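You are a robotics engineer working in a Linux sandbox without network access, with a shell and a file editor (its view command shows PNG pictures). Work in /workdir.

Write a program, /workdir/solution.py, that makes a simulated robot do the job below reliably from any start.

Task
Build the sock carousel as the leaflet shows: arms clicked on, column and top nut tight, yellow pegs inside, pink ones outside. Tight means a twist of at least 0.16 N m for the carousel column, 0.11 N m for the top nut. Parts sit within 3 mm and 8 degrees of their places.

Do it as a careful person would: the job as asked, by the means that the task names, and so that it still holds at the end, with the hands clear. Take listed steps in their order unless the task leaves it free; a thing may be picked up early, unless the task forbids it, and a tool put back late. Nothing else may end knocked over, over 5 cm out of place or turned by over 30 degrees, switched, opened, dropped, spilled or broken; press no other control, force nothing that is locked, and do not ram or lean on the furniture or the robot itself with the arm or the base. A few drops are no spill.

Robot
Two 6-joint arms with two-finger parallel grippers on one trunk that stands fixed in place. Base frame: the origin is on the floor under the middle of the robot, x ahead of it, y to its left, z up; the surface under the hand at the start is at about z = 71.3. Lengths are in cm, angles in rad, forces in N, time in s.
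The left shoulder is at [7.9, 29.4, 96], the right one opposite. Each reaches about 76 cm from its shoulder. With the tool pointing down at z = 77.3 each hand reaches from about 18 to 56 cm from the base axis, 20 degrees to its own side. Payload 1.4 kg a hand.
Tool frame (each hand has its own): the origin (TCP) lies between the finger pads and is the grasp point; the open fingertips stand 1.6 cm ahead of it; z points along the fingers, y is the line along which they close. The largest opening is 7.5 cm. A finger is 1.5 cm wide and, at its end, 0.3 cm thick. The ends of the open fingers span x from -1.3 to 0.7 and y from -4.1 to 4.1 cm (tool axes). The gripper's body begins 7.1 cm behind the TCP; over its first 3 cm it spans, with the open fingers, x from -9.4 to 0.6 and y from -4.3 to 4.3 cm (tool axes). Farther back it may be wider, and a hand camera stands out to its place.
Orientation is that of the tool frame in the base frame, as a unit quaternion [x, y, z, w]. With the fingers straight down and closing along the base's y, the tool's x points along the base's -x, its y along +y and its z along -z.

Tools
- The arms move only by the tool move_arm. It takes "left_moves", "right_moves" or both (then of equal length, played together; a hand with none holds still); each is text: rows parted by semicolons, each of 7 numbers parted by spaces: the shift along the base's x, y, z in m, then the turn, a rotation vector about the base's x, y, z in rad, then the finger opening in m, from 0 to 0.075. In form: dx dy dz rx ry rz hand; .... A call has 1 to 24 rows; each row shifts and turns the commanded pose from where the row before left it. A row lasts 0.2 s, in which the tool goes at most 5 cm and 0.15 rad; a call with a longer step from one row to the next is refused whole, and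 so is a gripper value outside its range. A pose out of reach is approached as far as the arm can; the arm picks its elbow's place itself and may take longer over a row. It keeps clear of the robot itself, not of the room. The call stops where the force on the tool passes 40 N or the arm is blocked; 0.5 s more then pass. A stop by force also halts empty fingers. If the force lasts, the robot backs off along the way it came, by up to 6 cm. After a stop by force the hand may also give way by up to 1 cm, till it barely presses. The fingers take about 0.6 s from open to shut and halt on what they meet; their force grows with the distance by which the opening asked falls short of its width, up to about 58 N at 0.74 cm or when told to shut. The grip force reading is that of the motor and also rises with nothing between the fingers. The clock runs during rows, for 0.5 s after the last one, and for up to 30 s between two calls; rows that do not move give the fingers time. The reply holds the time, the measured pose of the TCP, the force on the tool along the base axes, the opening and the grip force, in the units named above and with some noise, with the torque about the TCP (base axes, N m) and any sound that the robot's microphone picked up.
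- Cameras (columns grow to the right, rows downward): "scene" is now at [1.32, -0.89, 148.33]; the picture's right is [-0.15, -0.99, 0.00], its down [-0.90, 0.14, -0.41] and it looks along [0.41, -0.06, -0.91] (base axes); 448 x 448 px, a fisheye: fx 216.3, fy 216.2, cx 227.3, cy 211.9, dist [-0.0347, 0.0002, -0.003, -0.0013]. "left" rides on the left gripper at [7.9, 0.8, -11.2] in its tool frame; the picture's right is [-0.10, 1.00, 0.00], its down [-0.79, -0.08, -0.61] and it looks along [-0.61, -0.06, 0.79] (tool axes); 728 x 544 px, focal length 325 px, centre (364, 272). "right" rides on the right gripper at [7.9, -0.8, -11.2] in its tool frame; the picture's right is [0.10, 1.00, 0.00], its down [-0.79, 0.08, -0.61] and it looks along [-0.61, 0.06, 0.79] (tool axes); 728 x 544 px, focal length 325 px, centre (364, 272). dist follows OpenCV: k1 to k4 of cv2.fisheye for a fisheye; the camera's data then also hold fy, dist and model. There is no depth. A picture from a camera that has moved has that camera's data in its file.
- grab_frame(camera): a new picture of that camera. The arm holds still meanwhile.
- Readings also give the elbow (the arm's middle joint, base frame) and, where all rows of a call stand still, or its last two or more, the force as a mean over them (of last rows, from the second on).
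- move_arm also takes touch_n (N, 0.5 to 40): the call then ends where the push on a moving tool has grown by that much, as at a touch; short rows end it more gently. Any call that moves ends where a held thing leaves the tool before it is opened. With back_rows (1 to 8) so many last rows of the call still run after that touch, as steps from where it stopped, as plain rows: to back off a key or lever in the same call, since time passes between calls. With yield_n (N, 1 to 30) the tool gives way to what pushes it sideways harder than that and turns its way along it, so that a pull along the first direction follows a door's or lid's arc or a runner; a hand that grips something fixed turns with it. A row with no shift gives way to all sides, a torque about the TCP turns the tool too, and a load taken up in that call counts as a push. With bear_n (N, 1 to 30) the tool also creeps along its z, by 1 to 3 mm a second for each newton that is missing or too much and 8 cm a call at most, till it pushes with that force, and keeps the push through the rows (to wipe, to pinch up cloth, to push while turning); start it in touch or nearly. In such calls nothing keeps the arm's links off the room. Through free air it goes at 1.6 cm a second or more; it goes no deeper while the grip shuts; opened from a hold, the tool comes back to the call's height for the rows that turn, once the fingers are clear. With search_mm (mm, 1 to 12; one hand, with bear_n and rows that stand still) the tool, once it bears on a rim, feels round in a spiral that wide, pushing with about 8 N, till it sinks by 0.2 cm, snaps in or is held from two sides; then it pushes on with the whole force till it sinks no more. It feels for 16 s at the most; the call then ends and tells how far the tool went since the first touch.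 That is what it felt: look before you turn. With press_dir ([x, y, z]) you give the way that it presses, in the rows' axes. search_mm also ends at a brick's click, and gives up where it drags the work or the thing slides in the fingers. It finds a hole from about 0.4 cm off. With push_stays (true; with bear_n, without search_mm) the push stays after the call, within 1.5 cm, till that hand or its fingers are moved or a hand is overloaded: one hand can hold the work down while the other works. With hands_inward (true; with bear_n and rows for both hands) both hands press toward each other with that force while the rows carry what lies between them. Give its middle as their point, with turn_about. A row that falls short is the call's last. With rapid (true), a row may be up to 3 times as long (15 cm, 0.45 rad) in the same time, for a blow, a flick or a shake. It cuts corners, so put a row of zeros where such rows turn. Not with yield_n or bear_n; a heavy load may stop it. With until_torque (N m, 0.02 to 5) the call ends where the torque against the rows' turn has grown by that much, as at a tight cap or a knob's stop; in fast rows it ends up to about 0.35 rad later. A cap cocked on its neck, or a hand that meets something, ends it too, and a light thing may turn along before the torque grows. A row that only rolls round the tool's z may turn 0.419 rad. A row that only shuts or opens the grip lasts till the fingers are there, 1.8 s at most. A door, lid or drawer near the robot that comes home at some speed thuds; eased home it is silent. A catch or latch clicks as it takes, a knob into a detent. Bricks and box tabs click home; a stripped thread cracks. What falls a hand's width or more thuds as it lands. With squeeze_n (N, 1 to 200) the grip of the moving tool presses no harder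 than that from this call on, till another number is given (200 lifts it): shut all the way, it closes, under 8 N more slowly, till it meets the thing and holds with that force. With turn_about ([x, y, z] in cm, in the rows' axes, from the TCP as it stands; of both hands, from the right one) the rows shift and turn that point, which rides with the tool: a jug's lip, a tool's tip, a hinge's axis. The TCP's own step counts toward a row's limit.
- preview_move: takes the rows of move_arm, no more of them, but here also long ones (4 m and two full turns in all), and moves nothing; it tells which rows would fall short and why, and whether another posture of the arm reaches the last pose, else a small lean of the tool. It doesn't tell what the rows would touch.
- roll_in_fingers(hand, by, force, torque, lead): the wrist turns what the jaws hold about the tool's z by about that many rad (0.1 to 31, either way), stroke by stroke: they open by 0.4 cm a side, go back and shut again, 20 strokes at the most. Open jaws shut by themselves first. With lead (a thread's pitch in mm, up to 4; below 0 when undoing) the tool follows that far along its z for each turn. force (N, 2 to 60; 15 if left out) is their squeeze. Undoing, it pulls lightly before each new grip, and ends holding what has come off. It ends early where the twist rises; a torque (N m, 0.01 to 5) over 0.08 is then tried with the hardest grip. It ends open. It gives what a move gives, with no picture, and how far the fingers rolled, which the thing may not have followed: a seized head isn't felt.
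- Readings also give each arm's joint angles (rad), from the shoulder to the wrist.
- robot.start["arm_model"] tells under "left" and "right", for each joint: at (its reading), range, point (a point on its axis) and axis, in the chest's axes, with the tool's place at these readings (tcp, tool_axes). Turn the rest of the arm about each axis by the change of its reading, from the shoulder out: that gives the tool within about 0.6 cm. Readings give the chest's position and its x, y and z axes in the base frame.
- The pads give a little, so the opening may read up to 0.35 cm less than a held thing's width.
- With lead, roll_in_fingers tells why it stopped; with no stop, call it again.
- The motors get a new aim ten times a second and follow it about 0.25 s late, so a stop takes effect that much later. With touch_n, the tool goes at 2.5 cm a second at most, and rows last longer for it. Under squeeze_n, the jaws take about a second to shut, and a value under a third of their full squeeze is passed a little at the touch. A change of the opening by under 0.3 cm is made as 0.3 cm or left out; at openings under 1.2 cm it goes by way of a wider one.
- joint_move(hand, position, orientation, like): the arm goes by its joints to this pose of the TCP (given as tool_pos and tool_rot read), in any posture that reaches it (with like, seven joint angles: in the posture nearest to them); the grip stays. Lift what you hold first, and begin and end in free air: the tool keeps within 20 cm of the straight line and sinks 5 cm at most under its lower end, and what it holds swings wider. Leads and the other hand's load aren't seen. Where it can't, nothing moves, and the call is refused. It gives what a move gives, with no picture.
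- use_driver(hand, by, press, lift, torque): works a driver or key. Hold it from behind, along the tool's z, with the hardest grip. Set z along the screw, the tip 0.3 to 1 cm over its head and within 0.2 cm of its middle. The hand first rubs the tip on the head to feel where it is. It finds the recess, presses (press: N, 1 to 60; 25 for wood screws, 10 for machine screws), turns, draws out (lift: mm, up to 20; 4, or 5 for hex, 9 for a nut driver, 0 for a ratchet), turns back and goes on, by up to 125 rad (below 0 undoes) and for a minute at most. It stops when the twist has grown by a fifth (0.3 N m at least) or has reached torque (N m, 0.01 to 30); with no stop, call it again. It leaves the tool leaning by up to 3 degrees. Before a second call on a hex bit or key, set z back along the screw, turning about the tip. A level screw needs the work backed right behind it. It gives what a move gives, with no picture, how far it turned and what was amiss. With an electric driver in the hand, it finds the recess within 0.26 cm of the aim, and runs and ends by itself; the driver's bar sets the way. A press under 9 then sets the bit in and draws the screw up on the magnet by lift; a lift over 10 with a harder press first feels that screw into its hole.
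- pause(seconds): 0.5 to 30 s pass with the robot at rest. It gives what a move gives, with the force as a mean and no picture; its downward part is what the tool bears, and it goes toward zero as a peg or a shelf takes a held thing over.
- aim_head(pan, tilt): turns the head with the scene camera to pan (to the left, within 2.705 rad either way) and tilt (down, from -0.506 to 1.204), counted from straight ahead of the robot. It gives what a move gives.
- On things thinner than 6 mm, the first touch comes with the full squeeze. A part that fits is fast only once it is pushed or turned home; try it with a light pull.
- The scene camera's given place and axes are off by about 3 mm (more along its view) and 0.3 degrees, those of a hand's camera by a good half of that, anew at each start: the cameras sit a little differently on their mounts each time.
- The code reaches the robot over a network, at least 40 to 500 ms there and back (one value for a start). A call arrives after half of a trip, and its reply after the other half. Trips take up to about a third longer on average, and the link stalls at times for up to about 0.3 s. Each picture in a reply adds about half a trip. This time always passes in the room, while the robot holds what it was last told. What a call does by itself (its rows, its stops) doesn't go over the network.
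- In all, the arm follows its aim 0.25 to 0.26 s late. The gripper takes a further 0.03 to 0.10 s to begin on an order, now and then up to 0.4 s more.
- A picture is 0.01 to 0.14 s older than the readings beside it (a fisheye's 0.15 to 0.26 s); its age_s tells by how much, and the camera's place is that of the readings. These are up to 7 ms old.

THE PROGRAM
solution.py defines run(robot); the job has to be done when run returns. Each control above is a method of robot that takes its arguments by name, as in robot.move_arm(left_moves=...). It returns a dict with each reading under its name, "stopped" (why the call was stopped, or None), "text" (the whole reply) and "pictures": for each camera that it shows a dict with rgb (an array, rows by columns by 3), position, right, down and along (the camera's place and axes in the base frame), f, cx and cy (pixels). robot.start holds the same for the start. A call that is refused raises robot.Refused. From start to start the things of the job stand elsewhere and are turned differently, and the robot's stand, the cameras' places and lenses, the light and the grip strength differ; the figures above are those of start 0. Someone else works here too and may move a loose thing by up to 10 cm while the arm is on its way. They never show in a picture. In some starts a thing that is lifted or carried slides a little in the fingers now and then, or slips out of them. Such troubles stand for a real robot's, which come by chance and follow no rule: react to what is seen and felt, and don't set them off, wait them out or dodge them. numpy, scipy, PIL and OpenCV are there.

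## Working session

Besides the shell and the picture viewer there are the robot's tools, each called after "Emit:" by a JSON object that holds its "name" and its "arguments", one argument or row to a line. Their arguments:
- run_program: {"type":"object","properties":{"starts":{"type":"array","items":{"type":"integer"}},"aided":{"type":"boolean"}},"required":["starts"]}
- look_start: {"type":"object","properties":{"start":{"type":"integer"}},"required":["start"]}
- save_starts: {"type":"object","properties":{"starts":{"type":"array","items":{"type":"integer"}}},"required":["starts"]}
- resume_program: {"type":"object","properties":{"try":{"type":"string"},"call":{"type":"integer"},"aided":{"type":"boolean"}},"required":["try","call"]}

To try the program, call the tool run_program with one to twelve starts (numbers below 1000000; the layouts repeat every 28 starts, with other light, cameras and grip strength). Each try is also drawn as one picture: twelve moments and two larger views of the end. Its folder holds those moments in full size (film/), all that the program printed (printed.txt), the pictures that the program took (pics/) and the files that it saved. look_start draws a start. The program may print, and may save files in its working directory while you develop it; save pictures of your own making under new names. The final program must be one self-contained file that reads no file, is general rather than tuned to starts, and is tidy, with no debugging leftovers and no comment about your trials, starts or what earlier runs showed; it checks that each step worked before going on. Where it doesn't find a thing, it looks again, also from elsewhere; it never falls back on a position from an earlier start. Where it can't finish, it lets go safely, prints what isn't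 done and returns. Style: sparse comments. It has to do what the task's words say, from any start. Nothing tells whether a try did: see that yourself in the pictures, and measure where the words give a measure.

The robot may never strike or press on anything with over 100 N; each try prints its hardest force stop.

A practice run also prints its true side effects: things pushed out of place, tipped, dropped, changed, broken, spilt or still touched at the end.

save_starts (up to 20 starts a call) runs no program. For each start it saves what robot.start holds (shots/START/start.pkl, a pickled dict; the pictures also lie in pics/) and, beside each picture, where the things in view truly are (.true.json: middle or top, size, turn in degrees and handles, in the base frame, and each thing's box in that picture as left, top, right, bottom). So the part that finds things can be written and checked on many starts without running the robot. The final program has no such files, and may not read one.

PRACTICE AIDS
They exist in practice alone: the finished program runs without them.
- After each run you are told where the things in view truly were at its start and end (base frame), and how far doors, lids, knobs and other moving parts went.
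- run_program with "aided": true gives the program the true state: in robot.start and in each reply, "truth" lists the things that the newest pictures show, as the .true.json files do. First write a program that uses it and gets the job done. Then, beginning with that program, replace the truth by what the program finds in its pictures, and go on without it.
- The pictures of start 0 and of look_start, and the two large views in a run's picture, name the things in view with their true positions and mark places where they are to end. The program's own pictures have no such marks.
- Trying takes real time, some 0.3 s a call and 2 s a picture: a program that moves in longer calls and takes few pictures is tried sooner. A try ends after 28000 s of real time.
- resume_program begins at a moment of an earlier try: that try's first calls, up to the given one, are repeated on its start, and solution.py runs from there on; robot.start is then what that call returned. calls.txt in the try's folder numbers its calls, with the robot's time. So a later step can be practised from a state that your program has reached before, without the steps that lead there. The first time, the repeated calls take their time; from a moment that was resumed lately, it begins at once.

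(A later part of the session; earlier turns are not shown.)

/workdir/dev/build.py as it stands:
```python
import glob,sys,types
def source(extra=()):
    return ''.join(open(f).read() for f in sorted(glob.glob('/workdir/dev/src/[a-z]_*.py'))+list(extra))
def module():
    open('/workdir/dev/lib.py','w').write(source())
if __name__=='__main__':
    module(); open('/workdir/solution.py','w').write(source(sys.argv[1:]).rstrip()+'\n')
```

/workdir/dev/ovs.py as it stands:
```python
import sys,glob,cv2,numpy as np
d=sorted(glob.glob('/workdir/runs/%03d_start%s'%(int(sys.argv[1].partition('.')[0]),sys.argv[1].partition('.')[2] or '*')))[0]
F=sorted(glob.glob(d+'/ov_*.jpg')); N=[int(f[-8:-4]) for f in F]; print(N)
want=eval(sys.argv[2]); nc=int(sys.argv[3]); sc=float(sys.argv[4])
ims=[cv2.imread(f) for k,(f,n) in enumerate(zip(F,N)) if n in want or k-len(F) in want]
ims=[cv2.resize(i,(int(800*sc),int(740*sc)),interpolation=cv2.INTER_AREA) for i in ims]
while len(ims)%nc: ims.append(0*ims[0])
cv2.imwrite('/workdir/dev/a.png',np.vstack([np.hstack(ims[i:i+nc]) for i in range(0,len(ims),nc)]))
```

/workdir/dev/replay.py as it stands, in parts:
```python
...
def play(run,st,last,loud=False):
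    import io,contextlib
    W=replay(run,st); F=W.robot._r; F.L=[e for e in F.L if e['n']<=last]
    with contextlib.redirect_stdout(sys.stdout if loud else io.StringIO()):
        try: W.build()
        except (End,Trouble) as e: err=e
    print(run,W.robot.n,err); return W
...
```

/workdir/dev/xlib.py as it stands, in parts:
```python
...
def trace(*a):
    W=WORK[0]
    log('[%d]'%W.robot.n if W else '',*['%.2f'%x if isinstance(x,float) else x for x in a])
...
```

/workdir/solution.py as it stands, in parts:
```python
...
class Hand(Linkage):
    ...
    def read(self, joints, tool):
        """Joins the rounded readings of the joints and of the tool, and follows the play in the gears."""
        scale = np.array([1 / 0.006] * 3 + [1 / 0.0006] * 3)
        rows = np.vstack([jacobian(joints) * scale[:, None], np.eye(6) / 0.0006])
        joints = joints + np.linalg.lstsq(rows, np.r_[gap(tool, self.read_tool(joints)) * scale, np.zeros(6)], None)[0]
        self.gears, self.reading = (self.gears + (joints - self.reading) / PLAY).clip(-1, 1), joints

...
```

```bash
cd /workdir && awk -F'[][]' '$2>=498 && $2<=520' runs/065_start63/trace.txt | cut -c1-210 | grep -v "land\|search\|  arm \|  miss"; cat > /tmp/t.py <<'E'
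import sys
from replay import *
for run,st,last in eval(sys.argv[1]): play(run,st,last,True)
E
dev/py /tmp/t.py "[('66.56',814,845),('65.63',498,520),('66.59',365,390)]" | grep "slip\|held\|ERR\|^6" | sed 's/spun.*ERR/ERR/' | cut -c1-150;  dev/py dev/ovs.py 65.63 "[509,516,518]" 3 0.8 >/dev/null
```

```text
   [498] met 0.88/92 0.89/405 dz 0.19 spun [-0.09  0.04  0.07] [-0.3 -0.1 35.5] [(-55.0, 0)] 
[498] inspect arm 1 0.02 met 0.98 141.00 colour 0.93 1.00
[498] unseen 0
[498] move arm 4.21 left [0.] [0.] [1.8] 2 [43.63 -5.37 74.5 ]
[500] confirm arm 0.99 114.00 1.00 1.00 [ 0.58 -0.04  0.09  0.    0.   -0.01] [-0.01  0.01  0.03]
[502] confirm arm 0.99 140.00 0.99 1.00 [-0.    0.06 -0.07 -0.   -0.    0.  ] [ 0.04 -0.04 -0.07]
[505] pick miss [ 0.01 -0.03  0.16  0.    0.   -0.  ]
[509]    held 0.53 68.00 [-3.98 -0.16  1.66]
   [509] met 0.85/94 0.80/504 dz 0.24 spun [-0.08 -0.04  0.04] [-0.  -0.2 35.8] [(-55.0, 0)] SKEW seen -0.9 true 0 ERR arm lean 0 along -0.02 prior -0.04 lat 0.18
[516]    held 0.62 68.00 [-3.34 -0.18  0.97]
   [516] met 0.90/95 0.82/506 dz 0.18 spun [-0.13 -0.06  0.05] [ 0.1 -0.6 35.6] [(-55.0, 0)] SKEW seen -1.8 true -1 ERR arm lean 0 along -0.97 prior -0.97 lat 0.16
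[518]    held 0.53 85.00 [-3.3  -0.18  0.98]
   [518] met 0.91/87 0.79/529 dz 0.24 spun [-0.14 -0.06  0.03] [-0.  -0.5 35.3] [(-55.0, 0)] SKEW seen 1.2 true 1 ERR arm lean 0 along -0.99 prior -0.97 lat 0.22
[825]    slip 0.57 0.73 0.64 0.68 [ 0.33 -0.05 -0.42 -0.01  0.01 -0.02]
[825]    held 0.57 64.61 [ 3.67 -0.07  4.64]
   [825] met 0.00/0 0.98/93 0.99/91 dz 0.00 ERR pink lean 40 along 0.23 prior 0.42 lat 0.08
66.56 826 call 827: move_arm, logged grab_frame
[509]    slip 0.53 0.54 0.62 0.50 [ 1.38 -0.05  1.24  0.01  0.33  0.02]
[509]    held 0.53 68.00 [-3.98 -0.16  1.66]
   [509] met 0.85/94 0.80/504 dz 0.24 ERR arm lean 0 along -0.02 prior -0.04 lat 0.18
[516]    slip 0.51 0.53 0.52 0.63 [ 0.   -0.01 -0.02 -0.   -0.   -0.01]
[516]    held 0.53 75.00 [-3.98 -0.18  1.64]
   [516] met 0.90/95 0.81/510 dz 0.18 ERR arm lean 0 along -0.08 prior -0.08 lat 0.18
65.63 517 call 518: move_arm, logged grab_frame
66.59 368 call 369: move_arm, logged grab_frame
```

View /workdir/dev/a.png

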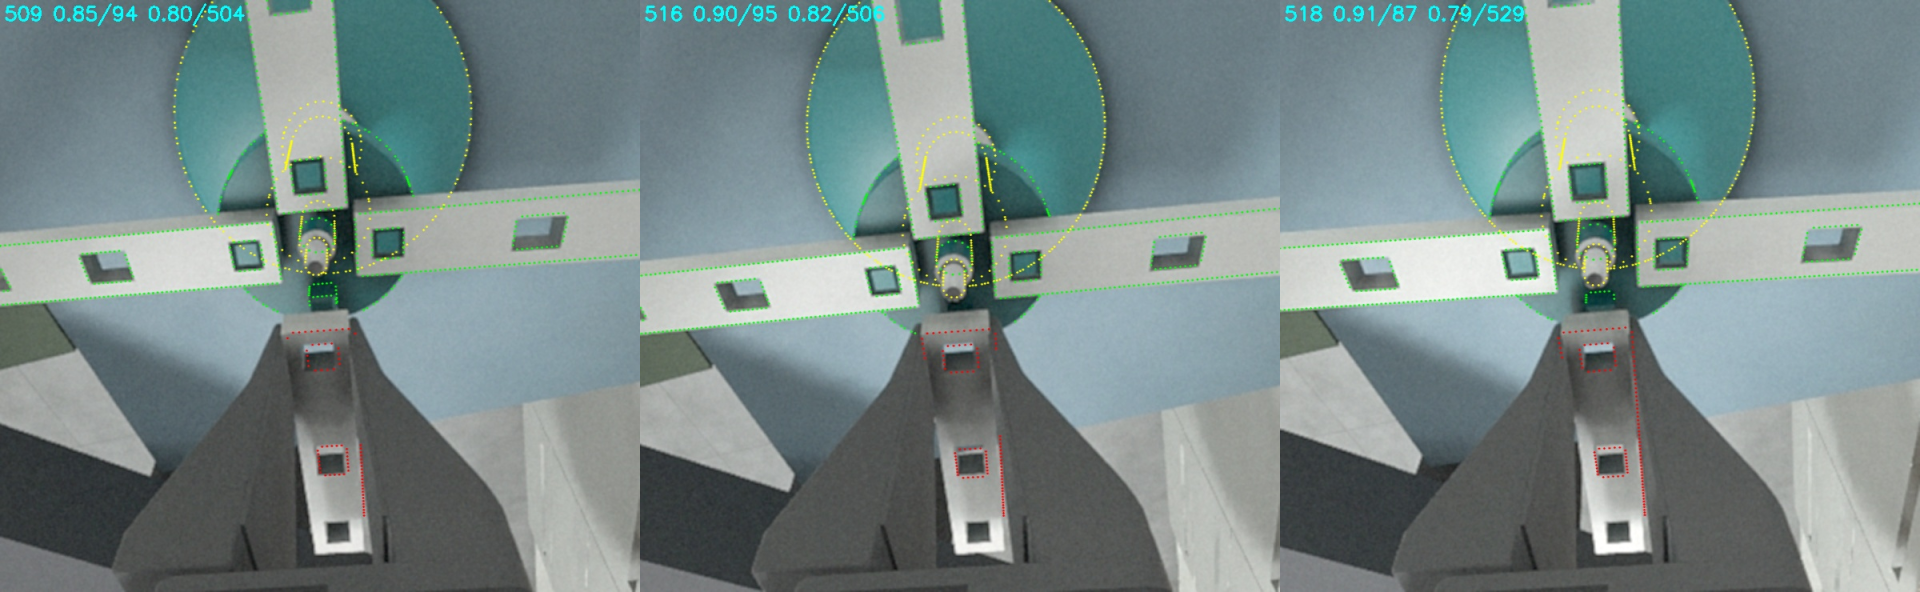

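```bash
cd /workdir && sed -n 1,113p dev/src/d_arm.py; python3 - <<'E'
import glob,re,numpy as np
for f in sorted(glob.glob('/workdir/runs/06[5-6]_start*/trace.txt')):
    R={}
    for l in open(f):
        m=re.match(r'\[(\d+)\] move (\w+).* (left|right) ',l)
        if m: kind=m.group(2); hand=m.group(3)
        m=re.match(r'\[(\d+)\] +held (\S+) \S+ \[(.*)\]',l)
        if m: R.setdefault((hand[0],'peg' if kind in('pink','yellow') else kind[:3]),[]).append((float(m.group(3).split()[1]),float(m.group(2))))
    print(f[14:25],' '.join('%s-%s %+.2f(%.2f)'%(*k,*np.median(v,0)) for k,v in sorted(R.items()) if k[1] in('arm','peg')))
E
```

```text
# ---------------------------------------------------------------- the arms' geometry

UPPER_ARM, FOREARM, WRIST, SHOULDER_OFFSET, ELBOW_BEND = 26.4, 25.22, 7.44, 2.0, 0.2403
FLANGE = pose([4.4, 0, 16.6])
LINKS = pose([(0, 0, 0), (SHOULDER_OFFSET, 0, 0), (0, 0, UPPER_ARM), (0, 0, FOREARM), (0, 0, WRIST), (0, 0, 0)])
AXES = np.array([Z, Y, Y, Y, X, Z])
BENDS = np.array([0, 0, -ELBOW_BEND, ELBOW_BEND, 0, 0])
# mass in kg, the link that bears it and its place on that link
MASSES = [(1.3, 1, (0, 0, 13)), (0.9, 2, (0, 0, 13)), (0.4, 3, (0, 0, 4)), (0.4, 4, (0, 0, 3.5)), (0.7, 5, (1.8, 0, 9))]
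# what the readings may be off by: joint zeros, shoulder's pose, camera's mount, flex per N m, play
ERROR_SPREAD = np.r_[[0.035] * 6, 0.8, 0.8, 0.8, 0.015, 0.015, 0.001, [0.17] * 3, [0.003] * 3,
                     1e-5, 0.002, 0.003, 0.008, 0.015, 1e-5, [0.001] * 6]
USUAL_ERRORS = np.r_[np.zeros(18), 0, 0.0007, 0, 0.008, 0.008, 0, -0.0028, -0.001, -0.0002, -0.0006, -0.0011, -0.0012]


def chain(joints):
    """The poses of the six links and of the tool, seen from the shoulder."""
    frames = [np.eye(4)]
    for k in range(6):
        frames.append(frames[-1] @ LINKS[k] @ about(AXES[k], joints[..., k] + BENDS[k]))
    return frames[1:] + [frames[-1] @ FLANGE]


def solve_chain(tool):
    """The joints that put the tool there; nan where it is out of reach."""
    wrist = point(tool, -FLANGE[:3, 3])
    swing = heading(wrist)
    local = spin(np.multiply.outer(-swing, Z)) @ tool[..., :3, :3]
    pitch = np.arctan2(local[..., 0, 2], local[..., 2, 2]) % (2 * PI)
    out = length(wrist[..., :2]) - SHOULDER_OFFSET - WRIST * np.sin(pitch)
    up = wrist[..., 2] - WRIST * np.cos(pitch)
    cosine = (out ** 2 + up ** 2 - UPPER_ARM ** 2 - FOREARM ** 2) / (2 * UPPER_ARM * FOREARM)
    elbow = np.arccos(np.where(np.abs(cosine) < 1, cosine, np.nan))
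    lift = np.arctan2(out, up) - np.arctan2(FOREARM * np.sin(elbow), UPPER_ARM + FOREARM * np.cos(elbow))
    return np.stack([swing, lift, elbow + ELBOW_BEND, pitch - lift - elbow - ELBOW_BEND,
                     np.arcsin(-local[..., 1, 2].clip(-1, 1)), np.arctan2(local[..., 1, 0], local[..., 1, 1])], -1)


def weight_torques(joints):
    links, torques = chain(joints), np.zeros_like(joints)
    for mass, bearer, place in MASSES:
        centre = point(links[bearer], place)
        for k in range(bearer + 1):
            moment = np.cross(centre - links[k][..., :3, 3], -0.0981 * mass * Z)
            torques[..., k] += (moment * (links[k][..., :3, :3] @ AXES[k])).sum(-1)
    return torques


def read_pose(reply, name):
    return pose(reply[name + '_tool_pos'], Rotation.from_quat(reply[name + '_tool_rot']).as_rotvec())


class Linkage:
    """One arm: where its readings put the tool, and where the tool truly is by the errors learnt so far."""

    def __init__(self, name, start):
        model = start['arm_model'][name]
        self.name, self.side = name, model['axis'][0][2]
        self.shoulder = pose(np.round(start['chest position'], 1) + [*model['point'][0][:2], 0])
        self.low, self.high = np.sort([self.from_reading(ends) for ends in np.array(model['range']).T], 0)
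        self.low[2] = 0.42
        self.mount = inverse(read_pose(start, name)) @ camera_pose(start['pictures'][name])
        self.errors = USUAL_ERRORS.copy()

    def from_reading(self, reading):
        return (np.delete(reading, 2) - [0, 0, 0, 0, PI / 2, 0]) * [self.side, 1, 1, 1, self.side, self.side]

    def to_reading(self, joints):
        return np.insert(joints * [self.side, 1, 1, 1, self.side, self.side] + [0, 0, 0, 0, PI / 2, 0], 2, 0)

    def read_tool(self, joints):
        return self.shoulder @ chain(joints)[-1]

    def read_joints(self, tool):
        return solve_chain(inverse(self.shoulder) @ tool)

    def base(self, errors):
        return self.shoulder @ pose(errors[..., 6:9], errors[..., 9:12])

    def links(self, joints, gears=0.0, errors=None):
        """gears tells for each joint, from -1 to 1, at which end of its play the motor stands."""
        errors = self.errors if errors is None else errors
        base = self.base(errors)
        return [base @ frame for frame in chain(joints + self.bias(joints, errors) + errors[..., 24:] * gears)]

    @staticmethod
    def bias(joints, errors):
        return errors[..., :6] + errors[..., 18:24] * weight_torques(joints)

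    def tool(self, joints):
        return self.links(joints)[-1]

    def lens(self, errors=None):
        errors = self.errors if errors is None else errors
        return self.mount @ pose(errors[..., 12:15], errors[..., 15:18])

    def camera(self, joints, gears, errors):
        return self.links(joints, gears, errors)[-1] @ self.lens(errors)

    def joints_for(self, tool):
        true = solve_chain(inverse(self.base(self.errors)) @ tool)
        return true - self.bias(np.nan_to_num(true) - self.errors[:6], self.errors)

    def leeway(self, joints):
        """How far the nearest joint is from its limit."""
        return np.nan_to_num(np.minimum(joints - self.low, self.high - joints).min(-1), nan=-1)

    def reaches(self, tools):
        return self.leeway(self.joints_for(tools)) > 0


# ---------------------------------------------------------------- the map

065_start63 l-arm -0.23(0.84) l-peg -0.26(0.81) r-arm +0.02(0.97) r-peg +0.04(0.92)
065_start68 l-arm -0.03(0.92) l-peg +0.00(0.95) r-arm +0.01(0.94) r-peg +0.04(0.91)
065_start70 l-arm -0.08(0.85) l-peg +0.03(0.89) r-arm +0.01(0.97) r-peg +0.01(0.86)
065_start75 l-arm -0.01(0.96) l-peg -0.04(0.92) r-peg -0.03(0.91)
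065_start77 l-arm +0.00(0.95) l-peg -0.07(0.89) r-arm +0.04(0.98) r-peg +0.08(0.85)
065_start83 l-arm -0.04(0.76) l-peg -0.06(0.92) r-arm -0.04(0.98) r-peg -0.01(0.89)
066_start56 l-arm -0.04(0.94) l-peg +0.00(0.79) r-peg +0.02(0.92)
066_start57 l-arm -0.03(0.95) l-peg -0.03(0.90) r-arm -0.01(0.95) r-peg -0.02(0.91)
066_start58 l-arm +0.06(0.94) r-arm -0.01(0.96)
066_start59 r-arm -0.05(0.95) r-peg -0.03(0.89)
066_start60 l-arm +0.03(0.94) l-peg -0.05(0.86) r-arm -0.05(0.96) r-peg +0.03(0.94)
066_start61 r-arm -0.02(0.96) r-peg -0.03(0.91)
066_start62 l-arm -0.01(0.96) l-peg -0.03(0.96) r-arm +0.05(0.97) r-peg +0.06(0.92)
066_start64 r-arm -0.02(0.95) r-peg -0.01(0.89)
066_start76 l-arm -0.01(0.91)
066_start80 l-arm -0.01(0.94) l-peg -0.02(0.92) r-peg +0.07(0.94)
066_start81 l-arm -0.05(0.82) l-peg -0.03(0.93) r-arm -0.08(0.90) r-peg -0.05(0.94)
066_start82 l-arm -0.03(0.95) l-peg -0.01(0.94) r-arm -0.01(0.88) r-peg -0.01(0.93)
```

```bash
cd /workdir && cat /tmp/x.py; dev/go && cp -r dev/src dev/src067 && wc -l solution.py dev/src/*.py && python3 -c "import ast;ast.parse(open('solution.py').read())" && grep -n "borne" dev/src/*.py
```

```text
  3013 solution.py
   106 dev/src/a_geom.py
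   188 dev/src/b_shapes.py
   470 dev/src/c_vision.py
   324 dev/src/d_arm.py
   260 dev/src/e_space.py
   236 dev/src/f_hand.py
   371 dev/src/g_job.py
   959 dev/src/h_build.py
  5927 total
dev/src/h_build.py:143:        borne, arms = (1.0 * white - teal).reshape(4, -1).mean(1), [(ARM, index) in self.filled for index in range(4)]
dev/src/h_build.py:145:        scores = [np.roll(arms, k) @ borne + 0.8 * (k == 0) - 0.05 * abs(gap(quarters[k], self.hub)[5]) for k in range(4)]
dev/src/h_build.py:146:        trace('      borne', borne, np.array(arms) * 1.0, np.argmax(scores))
```

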